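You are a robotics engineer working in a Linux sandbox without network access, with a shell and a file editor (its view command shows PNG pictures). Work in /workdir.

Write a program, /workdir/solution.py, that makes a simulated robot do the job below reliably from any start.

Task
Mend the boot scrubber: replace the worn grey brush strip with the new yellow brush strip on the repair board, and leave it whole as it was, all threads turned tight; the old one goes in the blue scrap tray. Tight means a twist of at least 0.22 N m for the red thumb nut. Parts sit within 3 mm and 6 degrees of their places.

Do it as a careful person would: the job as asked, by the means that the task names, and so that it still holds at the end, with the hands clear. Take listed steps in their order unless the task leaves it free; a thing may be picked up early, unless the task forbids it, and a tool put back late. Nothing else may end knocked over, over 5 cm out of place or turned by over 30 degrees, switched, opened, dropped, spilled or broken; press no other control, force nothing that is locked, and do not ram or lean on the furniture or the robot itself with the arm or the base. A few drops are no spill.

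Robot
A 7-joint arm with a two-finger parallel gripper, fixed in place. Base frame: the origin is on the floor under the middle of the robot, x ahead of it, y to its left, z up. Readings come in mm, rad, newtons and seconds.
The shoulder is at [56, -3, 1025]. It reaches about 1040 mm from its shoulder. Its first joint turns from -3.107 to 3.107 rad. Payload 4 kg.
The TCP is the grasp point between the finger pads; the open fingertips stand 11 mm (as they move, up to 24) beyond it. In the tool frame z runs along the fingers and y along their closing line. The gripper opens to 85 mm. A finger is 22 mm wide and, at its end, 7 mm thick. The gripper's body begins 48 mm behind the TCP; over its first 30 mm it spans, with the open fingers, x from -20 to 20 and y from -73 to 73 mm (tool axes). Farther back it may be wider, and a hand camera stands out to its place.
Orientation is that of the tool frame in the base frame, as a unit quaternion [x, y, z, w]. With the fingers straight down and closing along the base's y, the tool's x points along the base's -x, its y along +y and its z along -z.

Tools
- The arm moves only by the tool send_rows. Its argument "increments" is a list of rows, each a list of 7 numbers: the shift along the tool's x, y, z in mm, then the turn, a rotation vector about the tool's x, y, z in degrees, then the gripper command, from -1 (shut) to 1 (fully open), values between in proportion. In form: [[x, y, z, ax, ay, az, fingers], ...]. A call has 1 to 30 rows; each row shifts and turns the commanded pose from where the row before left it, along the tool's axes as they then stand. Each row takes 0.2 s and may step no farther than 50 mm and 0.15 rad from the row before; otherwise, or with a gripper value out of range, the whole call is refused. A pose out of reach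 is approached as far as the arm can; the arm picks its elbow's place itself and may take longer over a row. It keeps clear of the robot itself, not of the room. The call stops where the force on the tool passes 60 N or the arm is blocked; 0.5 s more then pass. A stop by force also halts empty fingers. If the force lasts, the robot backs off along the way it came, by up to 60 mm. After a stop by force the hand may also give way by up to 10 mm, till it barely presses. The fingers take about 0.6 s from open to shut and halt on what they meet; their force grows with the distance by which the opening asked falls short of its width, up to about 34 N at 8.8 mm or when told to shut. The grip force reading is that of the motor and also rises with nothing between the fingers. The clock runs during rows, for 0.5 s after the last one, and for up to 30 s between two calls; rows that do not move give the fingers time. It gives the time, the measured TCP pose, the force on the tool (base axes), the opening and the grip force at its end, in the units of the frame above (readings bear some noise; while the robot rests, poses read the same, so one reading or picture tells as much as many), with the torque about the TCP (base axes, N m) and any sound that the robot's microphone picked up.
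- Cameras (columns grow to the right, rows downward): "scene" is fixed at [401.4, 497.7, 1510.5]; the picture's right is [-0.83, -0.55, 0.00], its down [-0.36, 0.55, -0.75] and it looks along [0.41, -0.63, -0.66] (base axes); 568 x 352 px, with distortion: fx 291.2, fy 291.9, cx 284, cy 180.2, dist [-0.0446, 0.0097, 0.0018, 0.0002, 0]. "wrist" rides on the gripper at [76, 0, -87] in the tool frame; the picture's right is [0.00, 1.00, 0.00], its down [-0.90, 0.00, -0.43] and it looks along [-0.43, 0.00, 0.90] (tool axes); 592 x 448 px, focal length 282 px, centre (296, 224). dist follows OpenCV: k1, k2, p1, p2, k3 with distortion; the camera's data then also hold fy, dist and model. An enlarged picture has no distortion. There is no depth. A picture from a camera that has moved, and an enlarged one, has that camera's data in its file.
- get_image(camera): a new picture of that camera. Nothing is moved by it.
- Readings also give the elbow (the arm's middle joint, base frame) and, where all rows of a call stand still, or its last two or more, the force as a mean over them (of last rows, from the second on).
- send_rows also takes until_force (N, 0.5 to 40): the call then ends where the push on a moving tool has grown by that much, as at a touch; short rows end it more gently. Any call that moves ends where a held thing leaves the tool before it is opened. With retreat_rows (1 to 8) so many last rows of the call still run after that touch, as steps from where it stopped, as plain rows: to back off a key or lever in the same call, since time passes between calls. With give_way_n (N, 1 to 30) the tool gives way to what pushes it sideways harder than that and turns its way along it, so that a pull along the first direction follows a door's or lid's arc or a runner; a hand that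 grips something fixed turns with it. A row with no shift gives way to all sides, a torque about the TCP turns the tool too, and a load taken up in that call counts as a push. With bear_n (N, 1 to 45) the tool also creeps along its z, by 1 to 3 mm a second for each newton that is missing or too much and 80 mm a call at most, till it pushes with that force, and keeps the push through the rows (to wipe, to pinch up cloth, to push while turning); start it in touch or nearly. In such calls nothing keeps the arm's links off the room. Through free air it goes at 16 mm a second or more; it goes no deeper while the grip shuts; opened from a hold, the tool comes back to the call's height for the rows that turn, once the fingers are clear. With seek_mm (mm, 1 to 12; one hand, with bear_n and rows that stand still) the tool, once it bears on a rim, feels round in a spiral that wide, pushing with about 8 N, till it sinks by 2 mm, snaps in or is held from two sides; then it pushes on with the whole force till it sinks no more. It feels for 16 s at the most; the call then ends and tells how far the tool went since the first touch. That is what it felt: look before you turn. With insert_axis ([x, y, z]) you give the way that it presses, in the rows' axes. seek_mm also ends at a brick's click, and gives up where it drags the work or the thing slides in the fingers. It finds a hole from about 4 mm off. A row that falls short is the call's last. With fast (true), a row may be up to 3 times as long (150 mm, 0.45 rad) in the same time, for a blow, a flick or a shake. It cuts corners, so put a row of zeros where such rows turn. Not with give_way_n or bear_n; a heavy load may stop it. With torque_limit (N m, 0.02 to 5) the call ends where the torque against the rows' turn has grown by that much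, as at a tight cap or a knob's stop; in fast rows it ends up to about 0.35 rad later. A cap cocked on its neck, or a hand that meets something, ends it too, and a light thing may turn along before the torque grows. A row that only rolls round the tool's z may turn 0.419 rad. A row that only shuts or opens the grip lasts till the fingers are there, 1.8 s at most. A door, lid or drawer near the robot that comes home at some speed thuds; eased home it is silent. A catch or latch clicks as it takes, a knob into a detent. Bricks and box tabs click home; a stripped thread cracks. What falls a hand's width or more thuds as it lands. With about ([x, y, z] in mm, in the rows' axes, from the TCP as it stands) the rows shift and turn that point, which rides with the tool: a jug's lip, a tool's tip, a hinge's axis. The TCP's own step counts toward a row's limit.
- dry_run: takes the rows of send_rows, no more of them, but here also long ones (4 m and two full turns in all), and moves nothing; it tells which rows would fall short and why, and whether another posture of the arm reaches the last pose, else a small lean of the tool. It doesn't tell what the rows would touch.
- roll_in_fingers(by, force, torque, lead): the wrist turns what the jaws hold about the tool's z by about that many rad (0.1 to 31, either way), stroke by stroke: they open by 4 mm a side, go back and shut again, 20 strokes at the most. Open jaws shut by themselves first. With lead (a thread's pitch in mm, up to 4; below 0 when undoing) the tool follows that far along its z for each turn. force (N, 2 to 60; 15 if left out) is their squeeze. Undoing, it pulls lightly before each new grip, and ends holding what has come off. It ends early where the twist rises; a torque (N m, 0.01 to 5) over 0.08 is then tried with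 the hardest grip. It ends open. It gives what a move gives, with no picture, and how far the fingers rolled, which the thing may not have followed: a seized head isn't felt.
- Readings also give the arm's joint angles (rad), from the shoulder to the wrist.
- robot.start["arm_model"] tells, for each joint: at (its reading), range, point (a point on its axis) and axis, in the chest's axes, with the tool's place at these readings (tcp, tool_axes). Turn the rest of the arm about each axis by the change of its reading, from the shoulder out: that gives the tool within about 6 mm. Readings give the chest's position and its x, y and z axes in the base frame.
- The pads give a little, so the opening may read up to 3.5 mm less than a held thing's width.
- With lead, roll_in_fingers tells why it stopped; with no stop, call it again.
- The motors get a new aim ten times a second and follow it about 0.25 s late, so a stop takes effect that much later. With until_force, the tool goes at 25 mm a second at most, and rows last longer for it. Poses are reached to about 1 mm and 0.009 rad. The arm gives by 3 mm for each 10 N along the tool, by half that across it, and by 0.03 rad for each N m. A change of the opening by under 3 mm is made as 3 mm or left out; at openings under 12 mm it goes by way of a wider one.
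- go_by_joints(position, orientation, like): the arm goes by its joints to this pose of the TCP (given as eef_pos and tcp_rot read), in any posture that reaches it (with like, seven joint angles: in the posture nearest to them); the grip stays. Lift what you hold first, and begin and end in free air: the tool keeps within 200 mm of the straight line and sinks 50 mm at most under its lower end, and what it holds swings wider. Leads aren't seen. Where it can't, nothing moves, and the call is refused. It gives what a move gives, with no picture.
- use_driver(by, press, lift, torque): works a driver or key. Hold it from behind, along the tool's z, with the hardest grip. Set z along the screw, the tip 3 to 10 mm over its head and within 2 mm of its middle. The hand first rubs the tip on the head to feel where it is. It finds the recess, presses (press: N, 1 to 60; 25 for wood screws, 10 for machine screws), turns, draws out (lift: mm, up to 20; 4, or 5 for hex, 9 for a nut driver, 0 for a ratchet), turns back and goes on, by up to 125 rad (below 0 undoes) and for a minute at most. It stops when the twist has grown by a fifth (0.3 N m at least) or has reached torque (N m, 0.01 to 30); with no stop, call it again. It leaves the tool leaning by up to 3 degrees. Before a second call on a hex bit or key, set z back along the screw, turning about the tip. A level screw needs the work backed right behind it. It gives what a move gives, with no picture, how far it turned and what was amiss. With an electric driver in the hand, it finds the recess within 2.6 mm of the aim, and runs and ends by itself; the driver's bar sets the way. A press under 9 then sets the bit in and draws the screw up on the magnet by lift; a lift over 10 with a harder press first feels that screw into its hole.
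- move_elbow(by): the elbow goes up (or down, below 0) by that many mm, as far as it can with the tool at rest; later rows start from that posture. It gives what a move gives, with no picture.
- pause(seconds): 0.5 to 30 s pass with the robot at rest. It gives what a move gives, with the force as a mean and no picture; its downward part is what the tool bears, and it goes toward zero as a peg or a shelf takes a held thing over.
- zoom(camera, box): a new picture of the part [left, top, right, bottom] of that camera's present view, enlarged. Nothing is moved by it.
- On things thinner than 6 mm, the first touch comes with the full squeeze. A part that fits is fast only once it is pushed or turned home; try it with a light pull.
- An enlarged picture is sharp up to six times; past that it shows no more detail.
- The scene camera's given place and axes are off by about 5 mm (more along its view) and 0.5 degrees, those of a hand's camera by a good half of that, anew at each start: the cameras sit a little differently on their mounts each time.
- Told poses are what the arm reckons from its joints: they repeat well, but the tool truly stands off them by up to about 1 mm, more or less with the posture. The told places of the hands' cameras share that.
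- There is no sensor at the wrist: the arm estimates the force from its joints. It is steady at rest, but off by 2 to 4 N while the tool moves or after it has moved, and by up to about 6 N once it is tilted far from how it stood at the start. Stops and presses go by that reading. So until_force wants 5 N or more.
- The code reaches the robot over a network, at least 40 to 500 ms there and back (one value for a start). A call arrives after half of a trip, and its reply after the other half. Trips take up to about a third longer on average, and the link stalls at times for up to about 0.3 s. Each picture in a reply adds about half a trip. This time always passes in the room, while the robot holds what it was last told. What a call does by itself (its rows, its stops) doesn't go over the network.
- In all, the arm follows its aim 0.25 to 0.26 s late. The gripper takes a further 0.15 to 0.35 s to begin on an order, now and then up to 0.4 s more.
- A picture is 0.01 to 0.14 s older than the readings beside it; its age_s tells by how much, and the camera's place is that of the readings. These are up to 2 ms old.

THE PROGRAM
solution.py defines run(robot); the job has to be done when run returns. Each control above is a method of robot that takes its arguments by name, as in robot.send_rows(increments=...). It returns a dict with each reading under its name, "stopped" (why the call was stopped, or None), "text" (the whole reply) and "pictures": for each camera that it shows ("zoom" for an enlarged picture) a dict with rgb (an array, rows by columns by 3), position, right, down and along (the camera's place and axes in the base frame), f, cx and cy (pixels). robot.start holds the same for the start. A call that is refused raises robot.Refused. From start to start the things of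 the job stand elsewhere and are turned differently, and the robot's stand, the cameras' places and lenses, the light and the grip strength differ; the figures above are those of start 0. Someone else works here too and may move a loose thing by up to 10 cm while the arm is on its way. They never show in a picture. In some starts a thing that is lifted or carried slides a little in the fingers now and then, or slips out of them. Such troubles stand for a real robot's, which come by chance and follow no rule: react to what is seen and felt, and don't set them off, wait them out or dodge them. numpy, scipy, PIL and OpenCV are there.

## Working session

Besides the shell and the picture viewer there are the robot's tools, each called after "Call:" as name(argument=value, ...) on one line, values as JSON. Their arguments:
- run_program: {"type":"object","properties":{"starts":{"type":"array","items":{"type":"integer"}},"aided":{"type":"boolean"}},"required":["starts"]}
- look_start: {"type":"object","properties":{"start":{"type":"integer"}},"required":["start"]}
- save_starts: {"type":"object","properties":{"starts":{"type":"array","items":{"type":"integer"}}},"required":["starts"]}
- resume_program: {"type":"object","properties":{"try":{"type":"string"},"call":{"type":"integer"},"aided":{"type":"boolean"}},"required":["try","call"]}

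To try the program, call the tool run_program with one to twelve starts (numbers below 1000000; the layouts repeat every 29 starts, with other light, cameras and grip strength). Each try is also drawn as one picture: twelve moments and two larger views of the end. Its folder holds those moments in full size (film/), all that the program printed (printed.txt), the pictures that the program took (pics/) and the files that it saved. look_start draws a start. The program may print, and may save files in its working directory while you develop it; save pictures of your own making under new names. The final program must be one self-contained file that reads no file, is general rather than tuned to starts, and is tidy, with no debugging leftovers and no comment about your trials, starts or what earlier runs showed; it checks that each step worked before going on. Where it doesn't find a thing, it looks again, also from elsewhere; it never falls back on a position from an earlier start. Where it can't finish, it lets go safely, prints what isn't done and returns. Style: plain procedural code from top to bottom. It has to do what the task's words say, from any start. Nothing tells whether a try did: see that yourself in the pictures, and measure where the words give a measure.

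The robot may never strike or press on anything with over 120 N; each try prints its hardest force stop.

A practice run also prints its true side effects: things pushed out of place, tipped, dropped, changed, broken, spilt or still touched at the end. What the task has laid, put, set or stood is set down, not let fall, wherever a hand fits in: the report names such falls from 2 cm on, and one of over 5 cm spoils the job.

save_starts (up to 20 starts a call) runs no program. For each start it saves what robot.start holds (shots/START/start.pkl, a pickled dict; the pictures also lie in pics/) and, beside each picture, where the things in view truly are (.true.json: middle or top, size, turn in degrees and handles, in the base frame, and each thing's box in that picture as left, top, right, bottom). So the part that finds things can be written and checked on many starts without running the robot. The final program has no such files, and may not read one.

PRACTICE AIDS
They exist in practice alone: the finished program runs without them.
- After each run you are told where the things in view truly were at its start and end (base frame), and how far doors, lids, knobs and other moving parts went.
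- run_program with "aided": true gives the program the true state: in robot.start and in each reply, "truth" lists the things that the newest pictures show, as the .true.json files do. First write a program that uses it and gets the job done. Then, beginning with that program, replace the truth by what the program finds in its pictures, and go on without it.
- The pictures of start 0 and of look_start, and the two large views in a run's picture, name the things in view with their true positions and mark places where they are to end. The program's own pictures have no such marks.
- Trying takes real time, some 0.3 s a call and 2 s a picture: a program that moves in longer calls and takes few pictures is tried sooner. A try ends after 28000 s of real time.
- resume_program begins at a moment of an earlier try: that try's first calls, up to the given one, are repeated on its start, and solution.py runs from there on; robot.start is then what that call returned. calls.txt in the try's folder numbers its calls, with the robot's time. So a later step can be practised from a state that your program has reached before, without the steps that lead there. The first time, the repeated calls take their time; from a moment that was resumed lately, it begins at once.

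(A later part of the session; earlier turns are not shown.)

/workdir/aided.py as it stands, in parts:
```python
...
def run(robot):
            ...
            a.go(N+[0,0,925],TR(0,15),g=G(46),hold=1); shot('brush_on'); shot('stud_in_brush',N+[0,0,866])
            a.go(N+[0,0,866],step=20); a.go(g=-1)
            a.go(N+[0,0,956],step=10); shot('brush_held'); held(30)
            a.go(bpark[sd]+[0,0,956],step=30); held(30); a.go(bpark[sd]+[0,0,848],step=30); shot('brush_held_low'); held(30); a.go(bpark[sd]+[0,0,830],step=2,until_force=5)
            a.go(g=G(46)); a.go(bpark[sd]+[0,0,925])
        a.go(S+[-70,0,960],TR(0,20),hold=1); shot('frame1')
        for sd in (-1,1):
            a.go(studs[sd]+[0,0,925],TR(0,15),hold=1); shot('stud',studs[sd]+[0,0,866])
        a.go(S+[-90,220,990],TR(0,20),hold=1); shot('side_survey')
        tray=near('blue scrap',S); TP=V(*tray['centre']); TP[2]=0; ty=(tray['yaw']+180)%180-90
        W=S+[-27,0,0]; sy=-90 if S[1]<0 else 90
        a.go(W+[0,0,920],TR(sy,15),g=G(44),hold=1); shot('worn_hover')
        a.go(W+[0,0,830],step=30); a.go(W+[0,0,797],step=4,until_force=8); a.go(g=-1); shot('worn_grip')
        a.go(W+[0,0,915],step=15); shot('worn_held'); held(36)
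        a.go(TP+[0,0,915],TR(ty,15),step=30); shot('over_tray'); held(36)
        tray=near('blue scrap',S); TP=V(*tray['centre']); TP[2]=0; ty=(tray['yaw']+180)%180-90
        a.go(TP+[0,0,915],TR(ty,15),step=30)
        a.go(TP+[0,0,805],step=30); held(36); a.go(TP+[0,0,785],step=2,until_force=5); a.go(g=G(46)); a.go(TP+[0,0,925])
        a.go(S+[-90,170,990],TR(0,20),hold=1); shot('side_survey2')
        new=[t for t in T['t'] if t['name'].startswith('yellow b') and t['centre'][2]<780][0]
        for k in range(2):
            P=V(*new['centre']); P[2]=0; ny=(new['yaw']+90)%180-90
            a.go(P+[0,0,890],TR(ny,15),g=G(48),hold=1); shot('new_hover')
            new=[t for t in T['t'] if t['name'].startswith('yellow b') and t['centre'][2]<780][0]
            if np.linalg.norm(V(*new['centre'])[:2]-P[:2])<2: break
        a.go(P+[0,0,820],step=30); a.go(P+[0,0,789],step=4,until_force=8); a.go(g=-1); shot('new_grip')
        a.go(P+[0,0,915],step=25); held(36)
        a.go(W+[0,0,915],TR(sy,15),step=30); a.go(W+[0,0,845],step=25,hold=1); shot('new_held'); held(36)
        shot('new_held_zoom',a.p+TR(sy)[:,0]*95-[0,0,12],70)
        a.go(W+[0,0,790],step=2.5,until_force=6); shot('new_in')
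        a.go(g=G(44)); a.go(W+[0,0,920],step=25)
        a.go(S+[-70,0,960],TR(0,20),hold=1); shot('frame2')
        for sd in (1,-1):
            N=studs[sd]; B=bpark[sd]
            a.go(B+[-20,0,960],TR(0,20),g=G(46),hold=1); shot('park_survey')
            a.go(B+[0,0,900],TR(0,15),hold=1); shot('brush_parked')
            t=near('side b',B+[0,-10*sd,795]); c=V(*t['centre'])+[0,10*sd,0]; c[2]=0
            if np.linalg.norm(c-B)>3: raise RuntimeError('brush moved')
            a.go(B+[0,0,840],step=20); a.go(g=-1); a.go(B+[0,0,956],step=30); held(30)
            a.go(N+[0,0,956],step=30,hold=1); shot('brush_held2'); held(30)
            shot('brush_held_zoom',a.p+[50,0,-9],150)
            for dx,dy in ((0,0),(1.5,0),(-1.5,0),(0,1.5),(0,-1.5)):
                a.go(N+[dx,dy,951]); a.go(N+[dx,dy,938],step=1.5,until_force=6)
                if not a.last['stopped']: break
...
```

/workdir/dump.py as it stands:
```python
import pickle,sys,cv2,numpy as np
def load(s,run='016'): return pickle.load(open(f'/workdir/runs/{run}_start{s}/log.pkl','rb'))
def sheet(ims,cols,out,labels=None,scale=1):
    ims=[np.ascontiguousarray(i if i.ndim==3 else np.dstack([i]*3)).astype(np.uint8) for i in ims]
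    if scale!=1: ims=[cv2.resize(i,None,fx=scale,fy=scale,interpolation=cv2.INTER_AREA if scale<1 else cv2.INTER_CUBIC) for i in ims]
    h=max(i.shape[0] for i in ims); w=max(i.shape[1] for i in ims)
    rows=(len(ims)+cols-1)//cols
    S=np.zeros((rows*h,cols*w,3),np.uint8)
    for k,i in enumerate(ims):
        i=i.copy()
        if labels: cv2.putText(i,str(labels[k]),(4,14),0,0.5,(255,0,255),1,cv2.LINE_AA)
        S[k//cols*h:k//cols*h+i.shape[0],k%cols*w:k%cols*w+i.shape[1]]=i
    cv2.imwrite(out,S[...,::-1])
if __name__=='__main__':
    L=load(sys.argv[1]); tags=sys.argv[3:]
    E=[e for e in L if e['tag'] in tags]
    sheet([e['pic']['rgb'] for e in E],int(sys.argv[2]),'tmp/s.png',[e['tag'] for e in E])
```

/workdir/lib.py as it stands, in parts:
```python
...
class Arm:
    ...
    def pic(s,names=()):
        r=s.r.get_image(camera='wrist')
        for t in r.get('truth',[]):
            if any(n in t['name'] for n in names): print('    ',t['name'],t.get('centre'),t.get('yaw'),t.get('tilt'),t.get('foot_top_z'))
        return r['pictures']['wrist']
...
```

View /workdir/tmp/s.png

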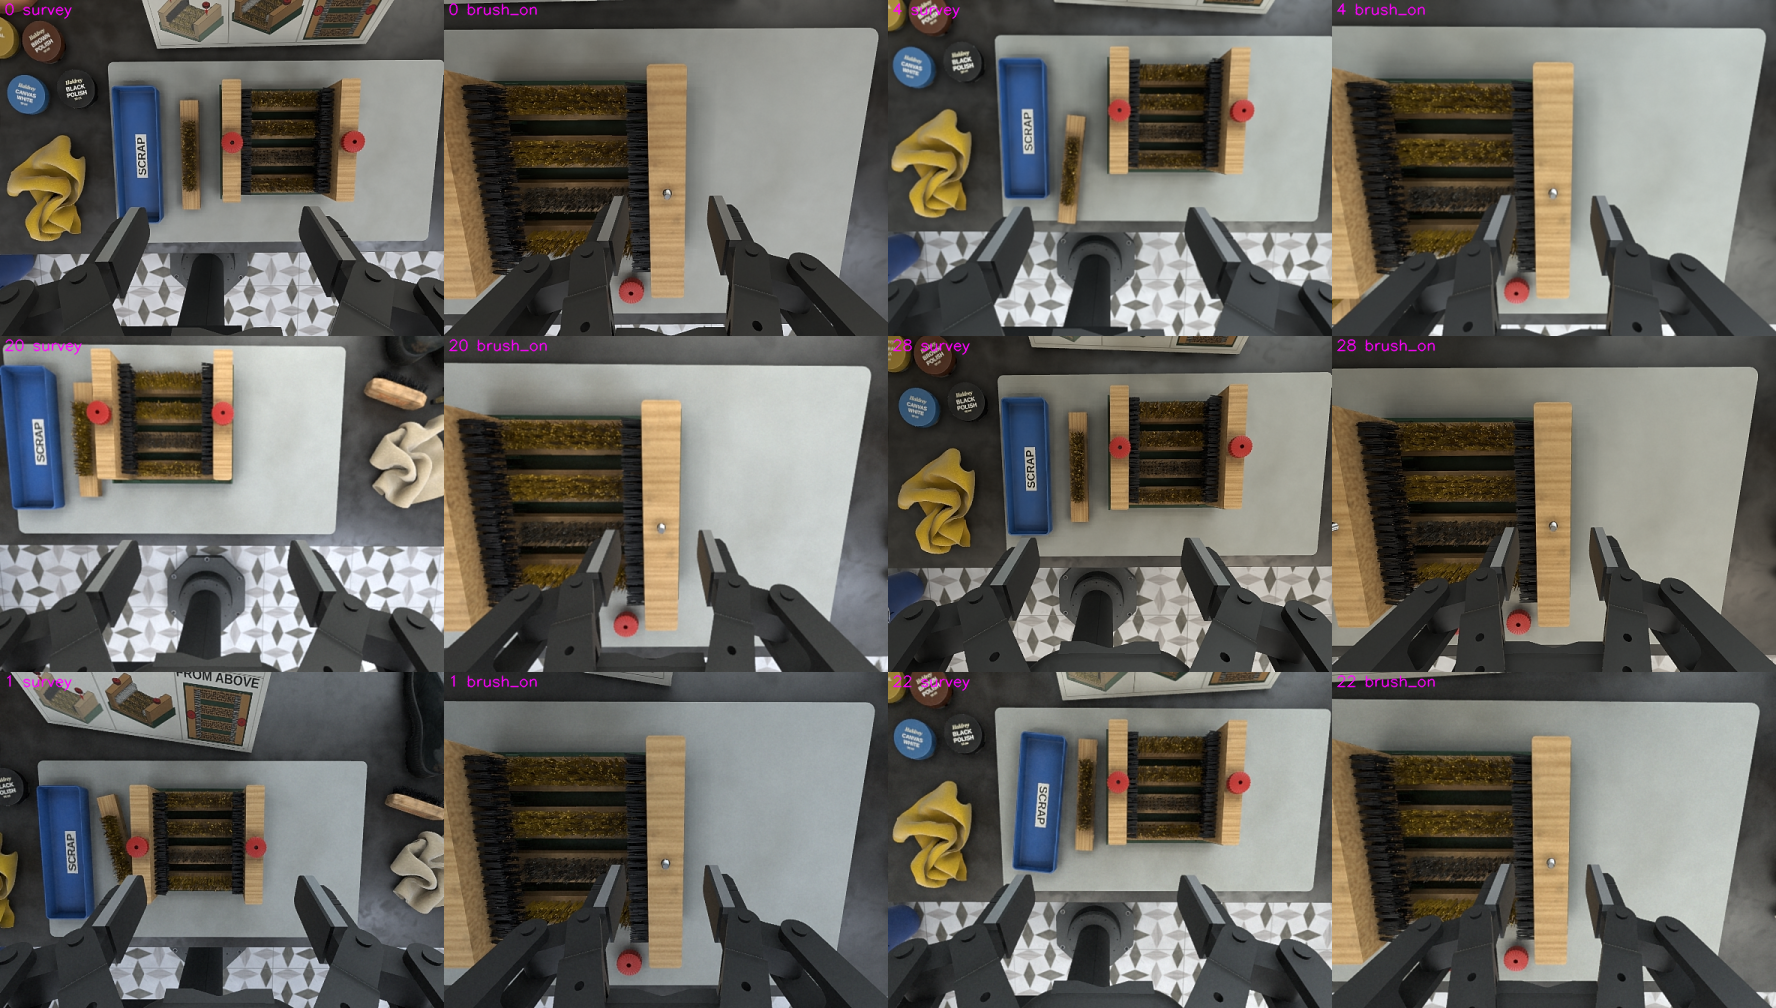

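```bash
cd /workdir; cat > vis.py <<'EOF'
import cv2
import numpy as np
from scipy.optimize import least_squares
from scipy.spatial.transform import Rotation

UP = np.array([0.0, 0.0, 1.0])

def pose_at(position, yaw=0.0):
    pose = np.eye(4)
    pose[:3, :3] = Rotation.from_euler("z", yaw, degrees=True).as_matrix()
    pose[:3, 3] = position
    return pose

def moved(pose, change):
    step = np.eye(4)
    step[:3, :3] = Rotation.from_rotvec(change[3:], degrees=True).as_matrix()
    step[:3, 3] = change[:3]
    return pose @ step

def apply(pose, points):
    return np.asarray(points, float) @ pose[:3, :3].T + pose[:3, 3]

def yaw_of(pose):
    return np.degrees(np.arctan2(pose[1, 0], pose[0, 0]))

def ramp(values, low, high):
    return np.clip((values - low) / (high - low), 0, 1)

def make_view(picture, mount, white, opening):
    told = np.eye(4)
    told[:3, :3] = Rotation.from_matrix(np.column_stack([picture["right"], picture["down"], picture["along"]])).as_matrix()
    told[:3, 3] = picture["position"]
    r, g, b = cv2.split((picture["rgb"] / white).astype(np.float32))
    total = r + g + b + 0.15
    warm, redness = (r - b) / total, (r - g) / total
    layers = {
        "wood": ramp(warm, 0.07, 0.12) * ramp(warm, 0.32, 0.26) * ramp(redness, 0.2, 0.15) * ramp(total, 1.1, 1.6),
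        "red": ramp(redness, 0.17, 0.25),
        "blue": ramp(warm, -0.1, -0.2),
        "yellow": ramp((g - b) / total, 0.11, 0.16),
        "green": ramp(redness, -0.015, -0.04) * ramp(warm, -0.08, -0.04),
        "board": ramp(np.abs(warm) + np.abs(redness), 0.09, 0.05) * ramp(total, 1.3, 1.7),
        "dark": ramp(r, 0.55, 0.35),
        "r": r, "r-b": r - b, "b-r": b - r, "g-2r": g - 2 * r, "b": b,
    }
    return dict(told=told, camera=moved(told, mount), f=picture["f"], centre=np.array([picture["cx"], picture["cy"]]) - PIX,
                layers=layers, opening=opening, rgb=picture["rgb"])
PIX = 0.5

def project(view, points):
    local = (points - view["camera"][:3, 3]) @ view["camera"][:3, :3]
    return local[..., :2] / np.maximum(local[..., 2:], 1.0) * view["f"] + view["centre"]

def unproject(view, pixel, z):
    ray = view["camera"][:3, :3] @ np.append((pixel - view["centre"]) / view["f"], 1.0)
    return view["camera"][:3, 3] + ray * (z - view["camera"][2, 3]) / ray[2]

def in_sight(view, pixels):
    height, width = view["layers"]["r"].shape
    inside = np.all((pixels >= 1) & (pixels <= [width - 2, height - 2]), axis=-1)
    across, down = np.moveaxis((pixels - view["centre"]) / view["f"], -1, 0)
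    beside = np.abs(across) - 0.0037 * view["opening"] - 0.018
    hand = (beside > 0) & (down > 0.1 + 0.55 * np.maximum(beside - 0.16, 0))
    return inside & ~hand & (down < 0.66)

def sample(view, layer, pixels):
    return cv2.remap(view["layers"][layer], pixels.astype(np.float32), None, cv2.INTER_LINEAR)

def plan_grid(centre, radius, cell):
    steps = np.arange(-round(radius / cell), round(radius / cell) + 1) * cell
    x, y = np.meshgrid(steps, steps, indexing="ij")
    return np.dstack([x, y, 0 * x]) + centre

def search(view, stencil, centre, radius, yaws, cell=2.0, allowed=None):
    size = max(np.hypot(np.abs(xs).max(), np.abs(ys).max()) for _, _, xs, ys in stencil)
    size, radius = cell * np.ceil(size / cell), cell * np.ceil(radius / cell)
    pixels = project(view, plan_grid(centre, radius + size, cell))
    seen = in_sight(view, pixels)
    plans = {layer: (2 * sample(view, layer, pixels) - 1) * seen for layer in {part[0] for part in stencil}}
    spots = plan_grid(centre, radius, cell)
    barred = 0 if allowed is None else 2.0 * ~allowed(spots)
    best = (None, -1.0)
    for yaw in yaws:
        x, y, _ = np.moveaxis(plan_grid(np.zeros(3), size, cell) @ pose_at(UP, yaw)[:3, :3], -1, 0)
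        kernels = {layer: np.zeros(x.shape, np.float32) for layer in plans}
        for layer, weight, xs, ys in stencil:
            patch = (x >= xs[0]) & (x <= xs[1]) & (y >= ys[0]) & (y <= ys[1])
            kernels[layer] += weight * patch / patch.sum()
        scores = sum(cv2.matchTemplate(plans[layer], kernels[layer], cv2.TM_CCORR) for layer in plans)
        scores = scores / sum(abs(part[1]) for part in stencil) - barred
        top = np.unravel_index(np.argmax(scores), scores.shape)
        if scores[top] > best[1]:
            best = (pose_at(spots[top], yaw), float(scores[top]))
    return best

def line(layer, start, end, outward, count, occluding=True):
    points = np.linspace(start, end, count)
    return layer, points, np.tile(outward, (count, 1)).astype(float), occluding

def ring(layer, radius, z=0.0, sign=1, count=24):
    angles = np.linspace(0, 2 * np.pi, count, endpoint=False)
    outward = np.column_stack([np.cos(angles), np.sin(angles), 0 * angles])
    return layer, radius * outward + z * UP, sign * outward, False

def find_edges(view, outline, pose, reach, blocked=None):
    found = []
    for layer, points, outward, occluding in outline:
        world, ways = apply(pose, points), outward @ pose[:3, :3].T
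        pixels = project(view, world)
        along = project(view, world + np.cross(pose[:3, 2], ways)) - pixels
        normal = along[:, ::-1] * [1, -1] / np.linalg.norm(along, axis=1, keepdims=True)
        scale = np.sum((project(view, world + ways) - pixels) * normal, axis=1)
        normal, scale = normal * np.sign(scale)[:, None], np.abs(scale)
        span = reach * np.median(scale) + 1
        offsets = np.arange(-np.ceil(span) - 3, np.ceil(span) + 3.1, 0.5)
        rays = pixels[:, None] + offsets[:, None] * normal[:, None]
        profile = sum(sample(view, layer, rays + shift * along[:, None]) for shift in (-0.6, -0.3, 0, 0.3, 0.6)) / 5
        profile = cv2.GaussianBlur(profile, (9, 1), 1.6)
        fall = profile[:, :-6] - profile[:, 6:]
        peak = np.argmax(fall[:, 1:-1], axis=1) + 1
        before, at, after = (fall[np.arange(len(peak)), peak + k] for k in (-1, 0, 1))
        place = offsets[peak + 3] + 0.25 * (before - after) / np.minimum(before - 2 * at + after, -1e-6)
        open_view = in_sight(view, rays[:, [3, -4]]).all(axis=1)
        if occluding:
            open_view &= np.sum((view["camera"][:3, 3] - world) * ways, axis=1) < 1.0
        if blocked is not None:
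            open_view &= ~blocked(view, world)
        sharp = (at > 0.06) & (at >= before) & (at >= after)
        found.append(np.column_stack([points, pixels + place[:, None] * normal, normal / scale[:, None], sharp])[open_view])
    return np.vstack(found)

FLAT = (20, 20, 0.001, 0.001, 0.001, 20)

def refine(views, outline, guess, reach=4.0, freedom=FLAT, blocked=None):
    change = np.zeros(6)
    for width in (reach, reach / 2, min(reach / 2, 0.8)):
        edges = [find_edges(view, outline, moved(guess, change * freedom), width, blocked) for view in views]
        looked = sum(len(e) for e in edges)
        edges = [e[e[:, 7] > 0] for e in edges]
        def misses(trial):
            pose = moved(guess, trial * freedom)
            return np.concatenate([np.sum((project(view, apply(pose, e[:, :3])) - e[:, 3:5]) * e[:, 5:7], axis=1)
                                   for view, e in zip(views, edges)])
        change = least_squares(lambda trial: np.append(misses(trial), 0.2 * trial), change, loss="soft_l1" if width == reach else "cauchy", f_scale=width / 4).x
    m = misses(change)
    return moved(guess, change * freedom), np.sum(np.abs(m) < 0.7) / max(looked, 12), (edges, m)
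EOF
cat > tmp/cal.py <<'EOF'
import sys; sys.path.insert(0,'/workdir')
from dump import *
from vis import *
import vis
HOLE=[("dark",2,(-2,2),(-2,2)),("red",1,(4.5,9),(-6,6)),("red",1,(-9,-4.5),(-6,6)),("red",1,(-6,6),(4.5,9)),("red",1,(-6,6),(-9,-4.5))]
def white_of(rgb):
    px=rgb.reshape(-1,3).astype(float); s=px.sum(1)
    px=px[(np.ptp(px,axis=1)<0.07*s)&(s>np.median(s))]
    return np.median(px,axis=0)
def calib(L,tags=('survey','cal1','cal-1','frame0'),zfix=None,verbose=False,R0=3.2):
    white=white_of(L[0]['pic']['rgb'])
    S=np.array([t for t in L[0]['truth'] if 'frame' in t['name']][0]['centre']); S[2]=874
    obs=[]
    for e in L:
        if e['tag'] not in tags: continue
        v=make_view(e['pic'],np.zeros(6),white,e['opening'])
        for k,sd in enumerate((-1,1)):
            if e['tag'].startswith('cal') and e['tag']!=f'cal{sd}': continue
            N=S+[0,95*sd,0]
            p,sc=search(v,HOLE,N,10,[0],0.5)
            p,q,(ed,m)=refine([v],[ring('r',R0,sign=-1)],p,1.5)
            obs.append((v,k,project(v,p[:3,3]),p[:3,3]))
            if verbose: print(e['tag'],sd,(p[:3,3]-N).round(2),round(sc,2),round(q,2),'res',np.median(m).round(2),m.std().round(2))
    def res(x):
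        out=[]
        for v,k,u,P in obs:
            w=dict(v,camera=moved(v['told'],x[:6])); N=np.array([*x[6+2*k:8+2*k],x[10]])
            d=np.linalg.norm(N-w['camera'][:3,3])
            out.append((project(w,N)-u)/v['f']*d/(0.1+0.001*d))
        out.append(x[:6]/[3,3,3,.3,.3,.3])
        out.append([(np.linalg.norm(x[6:8]-x[8:10])-190)/0.3])
        if zfix: out.append([(x[10]-zfix)/0.1])
        return np.concatenate(out)
    x=least_squares(res,np.r_[np.zeros(6),S[0],S[1]-95,S[0],S[1]+95,874]).x
    return x,S,res(x),white
if __name__=='__main__':
  np.set_printoptions(suppress=True,linewidth=200)
  for s in (0,1,3,4,7,9,13,20,22,23,26,28):
    L=load(s); x,S,r,w=calib(L,verbose=s==0)
    print(s,w,'mount',x[:6].round(2),'nut err',(x[6:]-[S[0],S[1]-95,S[0],S[1]+95,874]).round(2),'rms',r[:-7].std().round(2))
EOF
python3 tmp/cal.py
```

```text
survey -1 [ 0.07 -2.86 -0.  ] 0.94 1.0 res -0.02 0.06
survey 1 [-0.58 -0.69 -0.  ] 0.93 1.0 res 0.01 0.13
cal1 1 [-1.15 -0.84  0.  ] 0.63 1.0 res 0.19 0.05
cal1 1 [ 0.86 -3.58  0.  ] 0.93 1.0 res 0.25 0.14
cal1 1 [-1.45  3.79  0.  ] 0.86 1.0 res 0.26 0.16
cal-1 -1 [-1.41 -0.87  0.  ] 0.44 1.0 res 0.18 0.05
cal-1 -1 [ 0.97 -3.36  0.  ] 0.95 1.0 res 0.26 0.15
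cal-1 -1 [-1.83  3.49  0.  ] 0.86 1.0 res 0.25 0.15
frame0 -1 [-0.27 -2.8   0.  ] 1.0 1.0 res -0.01 0.03
frame0 1 [-0.97  1.14 -0.  ] 0.99 1.0 res -0.0 0.04
0 [157. 159. 155.] mount [-1.14 -1.7   1.97 -0.07 -0.01  0.22] nut err [0.16 0.24 0.31 0.32 1.46] rms 0.44
1 [133. 139. 139.] mount [ 0.89 -0.1   1.3   0.19 -0.07 -0.05] nut err [0.4  0.03 0.33 0.07 0.52] rms 0.32
3 [152. 150. 138.] mount [ 1.37  1.05 -0.94  0.03 -0.06  0.12] nut err [0.45 0.34 0.31 0.35 0.31] rms 0.34
4 [175. 178. 173.] mount [ 0.39 -1.55  3.32  0.14 -0.03 -0.2 ] nut err [0.25 0.63 0.25 0.75 1.56] rms 0.36
7 [166. 168. 159.] mount [-2.73 -0.01  0.44 -0.14 -0.15  0.01] nut err [ 0.24 -0.35  0.39 -0.32  1.46] rms 0.33
9 [161. 161. 148.] mount [ 2.4   0.35 -0.66  0.31 -0.33  0.21] nut err [ 0.   -0.02 -0.06  0.08  0.5 ] rms 0.33
13 [172. 172. 163.] mount [-0.93  0.13 -0.13  0.41  0.2   0.13] nut err [-0.17  0.32 -0.19  0.25  0.37] rms 0.55
20 [196. 200. 200.] mount [ 3.96 -1.41  0.08 -0.05  0.26 -0.09] nut err [ 0.09 -1.38  0.48 -1.28  1.41] rms 0.49
22 [173. 175. 169.] mount [ 1.7  -1.03 -3.01 -0.15  0.21 -0.15] nut err [ 0.48 -0.28  0.53 -0.3   1.  ] rms 0.47
23 [135. 134. 128.] mount [ 1.8  -1.05 -2.91  0.17 -0.02  0.08] nut err [ 0.43 -0.39  0.47 -0.28  0.59] rms 0.28
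26 [188. 184. 179.] mount [-0.93  0.95 -0.5   0.04 -0.15  0.07] nut err [0.53 0.31 0.21 0.25 1.54] rms 0.22
28 [150. 148. 137.] mount [ 0.47  0.   -3.98  0.12 -0.28  0.15] nut err [0.39 0.91 0.17 0.76 1.12] rms 0.4
```

```bash
cd /workdir; cat > tmp/pix.py <<'EOF'
import sys; sys.path.insert(0,'/workdir'); sys.path.insert(0,'/workdir/tmp')
from cal import *
np.set_printoptions(suppress=True,linewidth=200)
for s in (0,9,13):
    L=load(s)
    for a,b in (('new_held','new_held_zoom'),('brush_on','stud_in_brush'),('brush_held2','brush_held_zoom')):
        A=[e for e in L if e['tag']==a][0]['pic']; B=[e for e in L if e['tag']==b][0]['pic']
        k=A['f']/B['f']
        g=lambda p: cv2.cvtColor(p['rgb'],cv2.COLOR_RGB2GRAY).astype(np.float32)
        zb=cv2.GaussianBlur(g(B),(0,0),0.6/k)
        # sample zoom on full grid assuming half-pixel convention
        u0=int(np.ceil(A['cx']-B['cx']*k))+2; v0=int(np.ceil(A['cy']-B['cy']*k))+2
        w=int(592*k)-5; h=int(448*k)-5
        uu,vv=np.meshgrid(np.arange(u0,u0+w),np.arange(v0,v0+h))
        Z=cv2.remap(zb,((uu+.5-A['cx'])/k+B['cx']-.5).astype(np.float32),((vv+.5-A['cy'])/k+B['cy']-.5).astype(np.float32),cv2.INTER_LINEAR)
        W=np.eye(2,3,dtype=np.float32)
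        cc,W=cv2.findTransformECC(g(A)[v0:v0+h,u0:u0+w],Z,W,cv2.MOTION_AFFINE)
        print(s,a,round(1/k,2),B['rgb'].shape,B['cx'],B['cy'],np.abs(A['along']-B['along']).max(),round(cc,3),(W@[w/2,h/2,1]-[w/2,h/2]).round(2),W[:,:2].ravel().round(4))
EOF
python3 tmp/pix.py
```

```text
0 new_held 3.2 (448, 592, 3) 304.0 716.8 0.0 0.996 [-0.05  0.37] [ 0.9973 -0.0009 -0.0004  0.9979]
0 brush_on 4.48 (448, 592, 3) 305.0 76.2 0.00019999999999999998 0.997 [0.3  0.01] [ 0.9951 -0.001  -0.001   0.9936]
0 brush_held2 1.49 (448, 592, 3) 300.5 301.7 0.0 0.995 [-0.04 -0.01] [ 0.999  -0.0001  0.0001  0.9992]
9 new_held 3.2 (448, 592, 3) 307.2 716.8 0.0004000000000000002 0.997 [-0.1   0.12] [ 0.9957  0.0002 -0.001   0.9998]
9 brush_on 4.48 (448, 592, 3) 309.4 76.2 9.999999999999983e-05 0.997 [ 0.42 -0.2 ] [ 0.989  -0.0022 -0.002   0.9896]
9 brush_held2 1.49 (448, 592, 3) 296.0 298.7 0.00010000000000000026 0.995 [-0.14  0.01] [ 0.9995  0.0007 -0.0004  0.9994]
13 new_held 3.2 (448, 592, 3) 304.0 716.8 9.999999999999983e-05 0.995 [-0.06  0.22] [ 0.9982  0.0005 -0.0003  1.0009]
13 brush_on 4.48 (448, 592, 3) 300.5 80.6 0.0005000000000000004 0.997 [ 0.24 -0.04] [ 0.9961 -0.0025 -0.0018  0.9962]
13 brush_held2 1.49 (448, 592, 3) 296.0 300.2 0.00010000000000000026 0.995 [-0.14  0.  ] [ 0.9997 -0.0004 -0.0003  0.9991]
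```

```bash
cd /workdir; cat >> vis.py <<'EOF'

def slab(layer, half_x, half_y, spans, z=0.0):
    edges = []
    for side in (-1, 1):
        edges.append(line(layer, (side * half_x, 4 - half_y, z), (side * half_x, half_y - 4, z), (side, 0, 0), 10))
        for a, b in spans:
            edges.append(line(layer, (a, side * half_y, z), (b, side * half_y, z), (0, side, 0), int((b - a) / 5) + 2))
    return edges

BRUSH_EDGES = slab("r-b", 100, 15, [(-94, 94)]) + [ring("r", 3.7, sign=-1)]
STRIP_EDGES = slab("r-b", 110, 18, [(-107, -82), (82, 107)])
TRAY_EDGES = slab("b-r", 135, 42.5, [(-120, 120)])
BRUSH_LOOK = [("wood", 3, (-97, 97), (-12, 12)), ("wood", -1, (104, 114), (-12, 12)), ("wood", -1, (-114, -104), (-12, 12)),
              ("dark", 2, (-80, 80), (18, 24)), ("wood", -0.5, (-97, 97), (-24, -18)), ("dark", 1, (-2, 2), (-2, 2))]
STRIP_LOOK = [("wood", 1.5, (84, 107), (-15, 15)), ("wood", 1.5, (-107, -84), (-15, 15)), ("yellow", 2, (-68, 68), (-9, 9)),
              ("wood", -1, (114, 122), (-15, 15)), ("wood", -1, (-122, -114), (-15, 15)),
              ("board", 1, (-105, 105), (22, 28)), ("board", 1, (-105, 105), (-28, -22))]
TRAY_LOOK = [("blue", 1, (-132, 132), (28, 40)), ("blue", 1, (-132, 132), (-40, -28)), ("blue", 1, (120, 132), (-40, 40)),
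             ("blue", 1, (-132, -120), (-40, 40)), ("blue", -1, (-132, 132), (46, 56)), ("blue", -1, (-132, 132), (-56, -46)),
             ("blue", -1, (139, 149), (-40, 40)), ("blue", -1, (-149, -139), (-40, 40))]
EOF
cat > tmp/det.py <<'EOF'
import sys; sys.path.insert(0,'/workdir'); sys.path.insert(0,'/workdir/tmp')
from cal import *
import time
np.set_printoptions(suppress=True,linewidth=200)
def tp(t,kind):
    c=np.array(t['centre'],float)
    if kind=='brush':
        y=t['yaw']; p=pose_at(c,y+ (180 if True else 0)); 
        # bristles on +y of my model
        p=pose_at(c,y-90); p=moved(p,np.array([0,-10.5,36,0,0,0.])); return p
    if kind=='strip': return pose_at([*c[:2],t['foot_top_z'][0]+18],t['yaw'])
    if kind=='tray': return pose_at([*c[:2],789],t['yaw']+90)
def rep(s,e,name,p,P,sc,q,m):
    d=np.linalg.inv(P)@p
    print(s,e['tag'],name,'d',d[:3,3].round(1),round((yaw_of(d)+90)%180-90,1),'sc %.2f q %.2f n %d med %.2f'%(sc,q,len(m),np.median(m)))
for s in map(int,sys.argv[2:]):
    L=load(s); x,S,r,white=calib(L); dz=x[10]-874; off=np.array([x[6:10:2].mean()-S[0],x[7:10:2].mean()-S[1],dz])
    for e in L:
        v=make_view(e['pic'],x[:6],white,e['opening']); T=[t for t in e['truth'] if 'centre' in t]
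        jobs=[]
        if e['tag'] in('brush_on','brush_parked','park_survey'):
            t=min((t for t in T if 'side b' in t['name']),key=lambda t:np.linalg.norm(np.array(t['centre'][:2])-e['eef'][:2])); jobs.append(('brush',t,BRUSH_LOOK,BRUSH_EDGES))
        if e['tag'] in('survey','side_survey','side_survey2','new_hover'):
            jobs+=[('strip',t,STRIP_LOOK,STRIP_EDGES) for t in T if t['name'].startswith('yellow b') and t['centre'][2]<780]
        if e['tag'] in('survey','side_survey','over_tray'):
            jobs+=[('tray',t,TRAY_LOOK,TRAY_EDGES) for t in T if t['name'].startswith('blue scrap')]
        for kind,t,look,edges in jobs:
            if kind!=sys.argv[1]: continue
            P=tp(t,kind); P[:3,3]+=off
            t0=time.time()
            p,sc=search(v,look,P[:3,3]+[31,-27,0],120,yaw_of(P)+np.arange(-43,45,4))
            p,q,(ed,m)=refine([v],edges,p,5)
            rep(s,e,kind,p,P,sc,q,m)
EOF
python3 tmp/det.py brush 0 9 20; python3 tmp/det.py strip 1 3 7 20 22; python3 tmp/det.py tray 1 20 22
```

```text
0 brush_on brush d [ 0.1  0.2 -0. ] 0.0 sc 0.79 q 0.89 n 122 med -0.05
0 brush_on brush d [-0.7  0.1  0. ] 0.0 sc 0.72 q 0.89 n 120 med -0.13
0 park_survey brush d [0.3 0.5 0. ] 0.1 sc 0.96 q 1.00 n 122 med -0.13
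0 brush_parked brush d [0.5 0.4 0. ] 0.0 sc 0.92 q 1.00 n 122 med -0.13
0 park_survey brush d [0.3 0.2 0. ] 0.0 sc 0.99 q 1.00 n 122 med -0.18
0 brush_parked brush d [0.4 0.3 0. ] 0.0 sc 0.97 q 1.00 n 122 med -0.10
9 brush_on brush d [-0.4  0.8  0. ] 0.2 sc 0.74 q 0.80 n 117 med -0.10
9 brush_on brush d [ 0.3 -0.6 -0. ] 0.1 sc 0.75 q 0.88 n 116 med -0.06
9 park_survey brush d [-0.1 -0.5  0. ] 0.2 sc 0.92 q 0.70 n 122 med -0.31
9 brush_parked brush d [-0.1 -0.5  0. ] 0.2 sc 0.93 q 0.98 n 122 med -0.23
9 park_survey brush d [ 0.2 -0.5 -0. ] 0.0 sc 0.94 q 0.78 n 122 med -0.20
9 brush_parked brush d [-0.  -0.3  0. ] 0.0 sc 0.93 q 1.00 n 122 med -0.16
20 brush_on brush d [-0.7 -0.4 -0. ] -0.2 sc 0.74 q 0.85 n 120 med -0.13
20 brush_on brush d [0.4 0.4 0. ] -0.2 sc 0.75 q 0.81 n 118 med -0.09
20 park_survey brush d [ 0.7 -0.2 -0. ] -0.1 sc 0.95 q 0.92 n 122 med -0.25
20 brush_parked brush d [ 0.9 -0.1 -0. ] -0.1 sc 0.95 q 1.00 n 122 med -0.17
20 park_survey brush d [-0.2 -0.2 -0. ] -0.1 sc 0.97 q 0.99 n 122 med -0.20
20 brush_parked brush d [-0.4 -0.1 -0. ] -0.1 sc 0.96 q 1.00 n 122 med -0.14
1 survey strip d [-0.1 -0.2 -0. ] -0.2 sc 0.42 q 1.00 n 17 med 0.01
1 side_survey strip d [0.5 0.5 0. ] -0.1 sc 0.72 q 1.00 n 22 med -0.01
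1 side_survey2 strip d [ 0.5 -0.   0. ] -0.2 sc 0.80 q 1.00 n 48 med -0.10
1 new_hover strip d [0.5 0.2 0. ] -0.2 sc 0.82 q 1.00 n 48 med -0.09
3 survey strip d [ 0.   0.7 -0. ] 0.8 sc 0.37 q 0.94 n 16 med -0.00
3 side_survey strip d [ 0.3 -0.1  0. ] 0.6 sc 0.51 q 0.94 n 17 med -0.00
3 side_survey2 strip d [ 0.7 -0.5  0. ] 0.4 sc 0.77 q 1.00 n 48 med -0.19
3 new_hover strip d [ 0.7 -0.5  0. ] 0.3 sc 0.78 q 1.00 n 48 med -0.08
7 survey strip d [ 0.3  0.2 -0. ] 0.0 sc 0.56 q 1.00 n 18 med -0.00
7 side_survey strip d [-0.2  0.2  0. ] -0.0 sc 0.78 q 1.00 n 34 med -0.04
7 side_survey2 strip d [-0.3  0.1  0. ] -0.0 sc 0.80 q 1.00 n 48 med -0.11
7 new_hover strip d [-0.5  0.2  0. ] -0.0 sc 0.80 q 1.00 n 48 med -0.07
20 survey strip d [ 0.8 -0.1  0. ] -0.0 sc 0.74 q 1.00 n 34 med -0.11
20 side_survey strip d [-0.1  0.2 -0. ] -0.2 sc 0.80 q 0.93 n 27 med -0.00
20 side_survey2 strip d [0.  0.1 0. ] -0.2 sc 0.82 q 1.00 n 48 med -0.09
20 new_hover strip d [ 0.6  0.2 -0. ] -0.2 sc 0.84 q 1.00 n 48 med 0.08
22 survey strip d [-0.3 -0.4  0. ] 0.4 sc 0.65 q 1.00 n 34 med -0.10
22 side_survey strip d [ 0.4 -0.1  0. ] 0.3 sc 0.65 q 0.90 n 29 med -0.00
22 side_survey2 strip d [ 0.5  0.2 -0. ] 0.4 sc 0.60 q 1.00 n 48 med -0.04
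22 new_hover strip d [0.1 0.2 0. ] 0.4 sc 0.67 q 1.00 n 48 med -0.10
1 side_survey tray d [-1.  -0.9 -0. ] -0.0 sc 0.83 q 0.91 n 57 med 0.02
1 over_tray tray d [  4.  -71.3   0. ] 10.4 sc 0.18 q 0.11 n 9 med -0.03
20 side_survey tray d [-0.7 -0.5 -0. ] -0.2 sc 0.82 q 0.88 n 57 med 0.02
20 over_tray tray d [ -1.  -64.4  -0. ] -0.8 sc 0.20 q 0.07 n 7 med 0.02
22 survey tray d [-0.1  0.3 -0. ] -0.2 sc 0.82 q 0.95 n 62 med 0.01
22 side_survey tray d [ 0.9  0.3 -0. ] -0.2 sc 0.86 q 0.94 n 108 med 0.05
22 over_tray tray d [ -2.2 104.7   0. ] 6.9 sc 0.17 q 0.19 n 9 med 0.03
```

```bash
cd /workdir; cat > tmp/geo.py <<'EOF'
import sys; sys.path.insert(0,'/workdir'); sys.path.insert(0,'/workdir/tmp')
from cal import *
np.set_printoptions(suppress=True,linewidth=200)
s=int(sys.argv[1]); L=load(s); x,S,r,white=calib(L); dz=x[10]-874
C=np.array([x[6:10:2].mean(),x[7:10:2].mean(),dz])
def rect(e,c,z,rad,cell):
    v=make_view(e['pic'],x[:6],white,e['opening'])
    px=project(v,plan_grid(C+[*c,z],rad,cell)).astype(np.float32)
    im=cv2.remap(v['rgb'],px,None,cv2.INTER_CUBIC)
    im=(255*(im/255.)**0.6).astype(np.uint8)
    n=im.shape[0]
    for k in range(-200,200,5):
        i=int(round((k-c[0]+rad)/cell)); j=int(round((k-c[1]+rad)/cell))
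        if 0<=i<n: im[i,:8]=255; cv2.putText(im,str(k),(10,i+4),0,0.35,(255,255,0))
        if 0<=j<n: im[-8:,j]=255; cv2.putText(im,str(k),(j-10,n-12),0,0.33,(255,255,0))
    return im
E=lambda t,k=0:[e for e in L if e['tag']==t][k]
ims=[rect(E('stud',0),(5,-100),795,25,0.085),rect(E('stud',0),(-5,-90),771,25,0.085),rect(E('stud',0),(0,-95),866,10,0.034),
     rect(E('worn_hover'),(-100,-105),795,25,0.085),rect(E('worn_hover'),(100,-105),795,25,0.085),rect(E('new_hover'),(-27,80),771,40,0.136)]
sheet(ims,3,'tmp/s.png')
EOF
python3 tmp/geo.py 13
```

```text
(no output)
```

View /workdir/tmp/s.png

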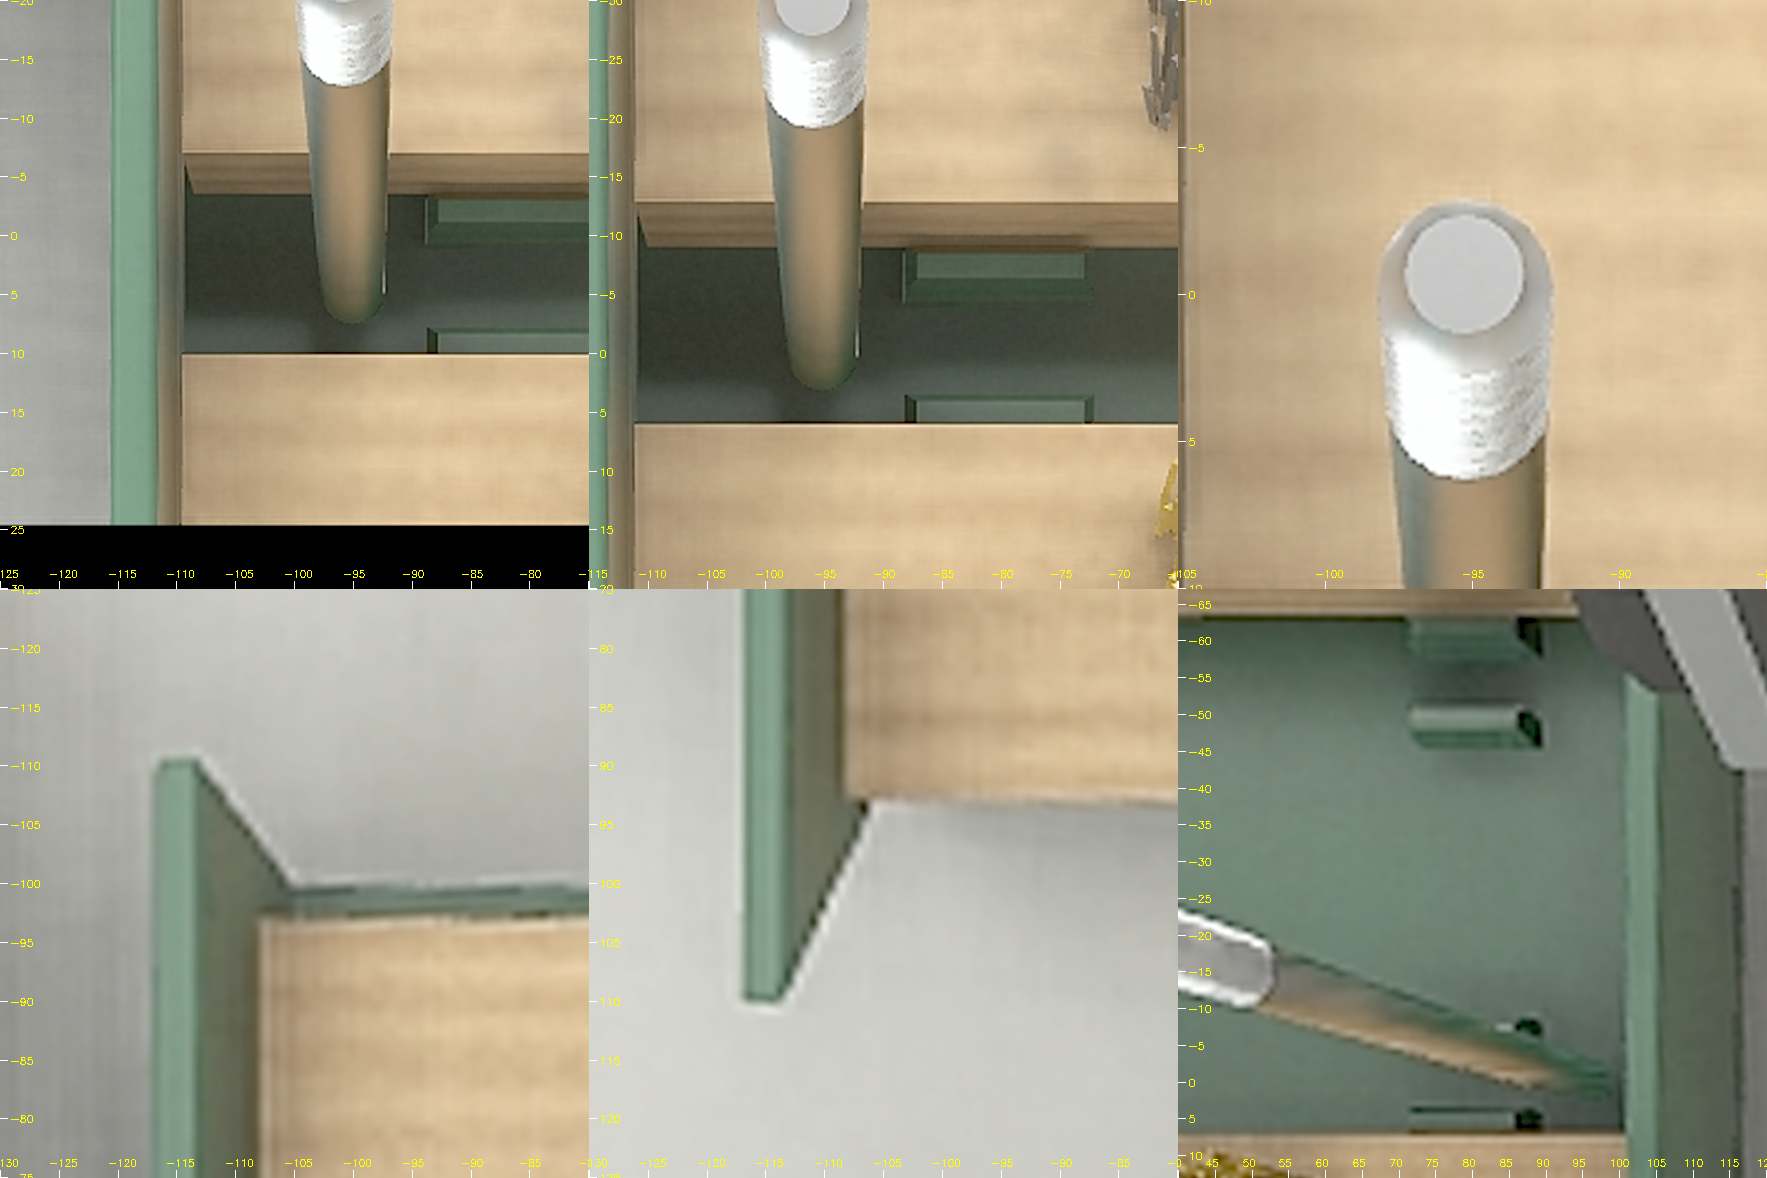

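```bash
cd /workdir; cat > tmp/geo2.py <<'EOF'
import sys; sys.path.insert(0,'/workdir'); sys.path.insert(0,'/workdir/tmp')
from cal import *
np.set_printoptions(suppress=True,linewidth=200)
def frame_edges(zw,layer='g-2r'):
    E=[]
    for sy in (-1,1):
        E.append(line(layer,(-104,115*sy,zw),(104,115*sy,zw),(0,sy,0),30))
        for sx in (-1,1):
            E.append(line(layer,(108*sx,112*sy,zw-4),(108*sx,114*sy,zw-1),(sx,0,0),4))
    return E
for s in (0,1,9,13,20,22):
    L=load(s); x,S,r,white=calib(L); dz=x[10]-874
    C=np.array([x[6:10:2].mean(),x[7:10:2].mean(),dz])
    V=lambda t:[make_view(e['pic'],x[:6],white,e['opening']) for e in L if e['tag']==t]
    vs=V('frame1')+V('worn_hover')+V('stud')
    E=frame_edges(0)[::3]
    p,q,(ed,m)=refine(vs,E,pose_at(C+[0,0,801]),3,(1e-3,20,20,.001,.001,20))
    print(s,'walls',(p[:3,3]-C).round(2),round(yaw_of(p),2),round(q,2),m.std().round(2),[len(e) for e in ed])
    for sx in (-81,-27,27,81):
        p,q,(ed,m)=refine(V('frame1')+V('worn_hover')+V('stud'),STRIP_EDGES,pose_at(C+[sx,0,785],90),2,(20,20,20,.001,.001,20))
        print('    strip',(p[:3,3]-C).round(2),round(yaw_of(p),2),round(q,2),m.std().round(2),np.median(m).round(2))
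    for t,z in (('park_survey',831),('brush_parked',831)):
        for v,y in zip(V(t),(-260,-185)):
            p,sc=search(v,BRUSH_LOOK,C+[-60,y,z],20,[0,180])
            p,q,(ed,m)=refine([v],BRUSH_EDGES,p,3,(20,20,20,.001,20,20))
            print('    ',t,(p[:3,3]-C).round(2),Rotation.from_matrix(p[:3,:3]).as_euler('ZYX',degrees=True).round(2),round(q,2),m.std().round(2),np.median(m).round(2),'ring',m[-24:].mean().round(2))
EOF
python3 tmp/geo2.py
```

```text
0 walls [ -0.    -0.4  800.86] 0.02 0.95 0.37 [56, 41, 11, 12]
    strip [-81.61  -0.49 785.66] 90.17 1.0 0.12 -0.01
    strip [-27.29  -0.45 785.62] 90.1 0.92 0.25 -0.09
    strip [ 26.72  -0.38 785.77] 90.07 0.91 0.31 0.0
    strip [ 80.62  -0.41 785.98] 89.99 1.0 0.08 0.0
     park_survey [ -60.47 -260.98  831.32] [-179.93    0.3     0.  ] 1.0 0.11 -0.11 ring -0.16
     park_survey [ -59.67 -186.22  831.68] [ 0.04 -0.26 -0.  ] 1.0 0.12 -0.12 ring -0.13
     brush_parked [ -60.41 -260.87  831.63] [-179.96    0.18    0.  ] 1.0 0.08 -0.07 ring -0.09
     brush_parked [ -59.64 -186.15  831.37] [ 0.05 -0.17 -0.  ] 1.0 0.08 -0.06 ring -0.08
1 walls [ -0.    -0.27 800.07] 0.09 0.83 0.82 [55, 40, 12, 12]
    strip [-80.82  -0.15 785.3 ] 89.55 1.0 0.21 0.04
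    strip [-27.47  -0.2  785.7 ] 89.92 0.95 0.35 -0.08
    strip [ 26.55  -0.05 785.71] 89.96 0.95 0.38 -0.06
    strip [ 80.56  -0.18 784.86] 90.02 1.0 0.11 0.01
9 walls [ -0.    -0.12 799.8 ] 0.09 0.97 0.19 [56, 41, 12, 12]
    strip [-81.26  -0.19 786.07] 89.9 1.0 0.13 -0.0
    strip [-27.25  -0.23 786.01] 90.0 0.75 0.41 -0.11
    strip [ 26.76  -0.09 786.14] 90.07 0.99 0.3 -0.05
    strip [ 80.43  -0.13 785.71] 89.95 1.0 0.18 -0.04
     park_survey [ -61.36 -260.07  831.4 ] [-179.87    0.71    0.  ] 0.73 0.37 -0.24 ring -0.57
     park_survey [ -60.55 -186.03  831.06] [ 0.06 -0.94 -0.  ] 0.74 0.4 -0.16 ring -0.58
     brush_parked [ -61.07 -260.01  831.57] [-179.87    0.36    0.  ] 0.94 0.26 -0.18 ring -0.39
     brush_parked [ -60.24 -185.73  831.38] [ 0.04 -0.36 -0.  ] 0.94 0.27 -0.13 ring -0.42
13 walls [ -0.    -0.2  799.89] 0.18 0.92 0.45 [55, 40, 12, 12]
    strip [-81.81  -0.26 785.76] 90.06 0.75 0.43 -0.01
    strip [-27.66  -0.2  784.37] 89.94 1.0 0.27 -0.02
    strip [ 26.4    0.16 784.61] 89.96 0.8 0.46 -0.01
    strip [ 80.38   0.14 784.72] 89.92 0.8 0.38 -0.01
     park_survey [ -60.41 -260.37  830.07] [179.87   0.14  -0.  ] 1.0 0.09 -0.09 ring -0.1
     park_survey [ -60.04 -185.17  830.23] [-0.06 -0.1   0.  ] 1.0 0.08 -0.07 ring -0.09
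     brush_parked [ -60.56 -260.68  830.38] [179.84   0.07  -0.  ] 1.0 0.07 -0.04 ring -0.05
     brush_parked [ -60.11 -185.39  830.43] [-0.04 -0.05  0.  ] 1.0 0.07 -0.03 ring -0.05
20 walls [  0.     0.35 799.8 ] -0.14 0.85 0.7 [55, 35, 12, 12]
    strip [-81.25   0.7  785.31] 89.57 1.0 0.18 -0.01
    strip [-27.14   0.43 785.18] 89.84 0.81 0.4 -0.11
    strip [ 26.91   0.24 785.64] 89.83 0.92 0.34 -0.07
    strip [ 80.5    0.23 785.31] 89.75 0.94 0.25 -0.02
     park_survey [ -61.07 -259.34  830.55] [179.88   0.93  -0.  ] 0.94 0.26 -0.22 ring -0.35
     park_survey [ -60.92 -184.72  830.69] [-0.1  -0.67  0.  ] 1.0 0.23 -0.21 ring -0.36
     brush_parked [ -61.1  -259.36  831.01] [179.88   0.36  -0.  ] 1.0 0.18 -0.14 ring -0.27
     brush_parked [ -60.77 -184.66  831.08] [-0.06 -0.35  0.  ] 1.0 0.17 -0.09 ring -0.25
22 walls [  0.     0.43 802.  ] 0.23 0.67 0.87 [54, 40, 12, 12]
    strip [-80.98  -0.23 785.34] 89.94 1.0 0.21 0.05
    strip [-27.01  -0.32 785.56] 90.08 0.98 0.3 -0.1
    strip [ 26.97  -0.36 785.7 ] 90.11 0.99 0.39 -0.01
    strip [ 81.06  -0.17 784.91] 89.98 1.0 0.25 0.01
     park_survey [ -60.82 -260.62  831.03] [179.95   0.41  -0.  ] 1.0 0.2 -0.22 ring -0.26
     park_survey [ -60.45 -185.96  831.02] [ 0.01 -0.38 -0.  ] 1.0 0.18 -0.15 ring -0.28
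     brush_parked [ -60.86 -260.71  831.46] [179.95   0.17  -0.  ] 1.0 0.14 -0.12 ring -0.19
     brush_parked [ -60.32 -185.92  831.47] [ 0.02 -0.29 -0.  ] 1.0 0.14 -0.1 ring -0.2
```

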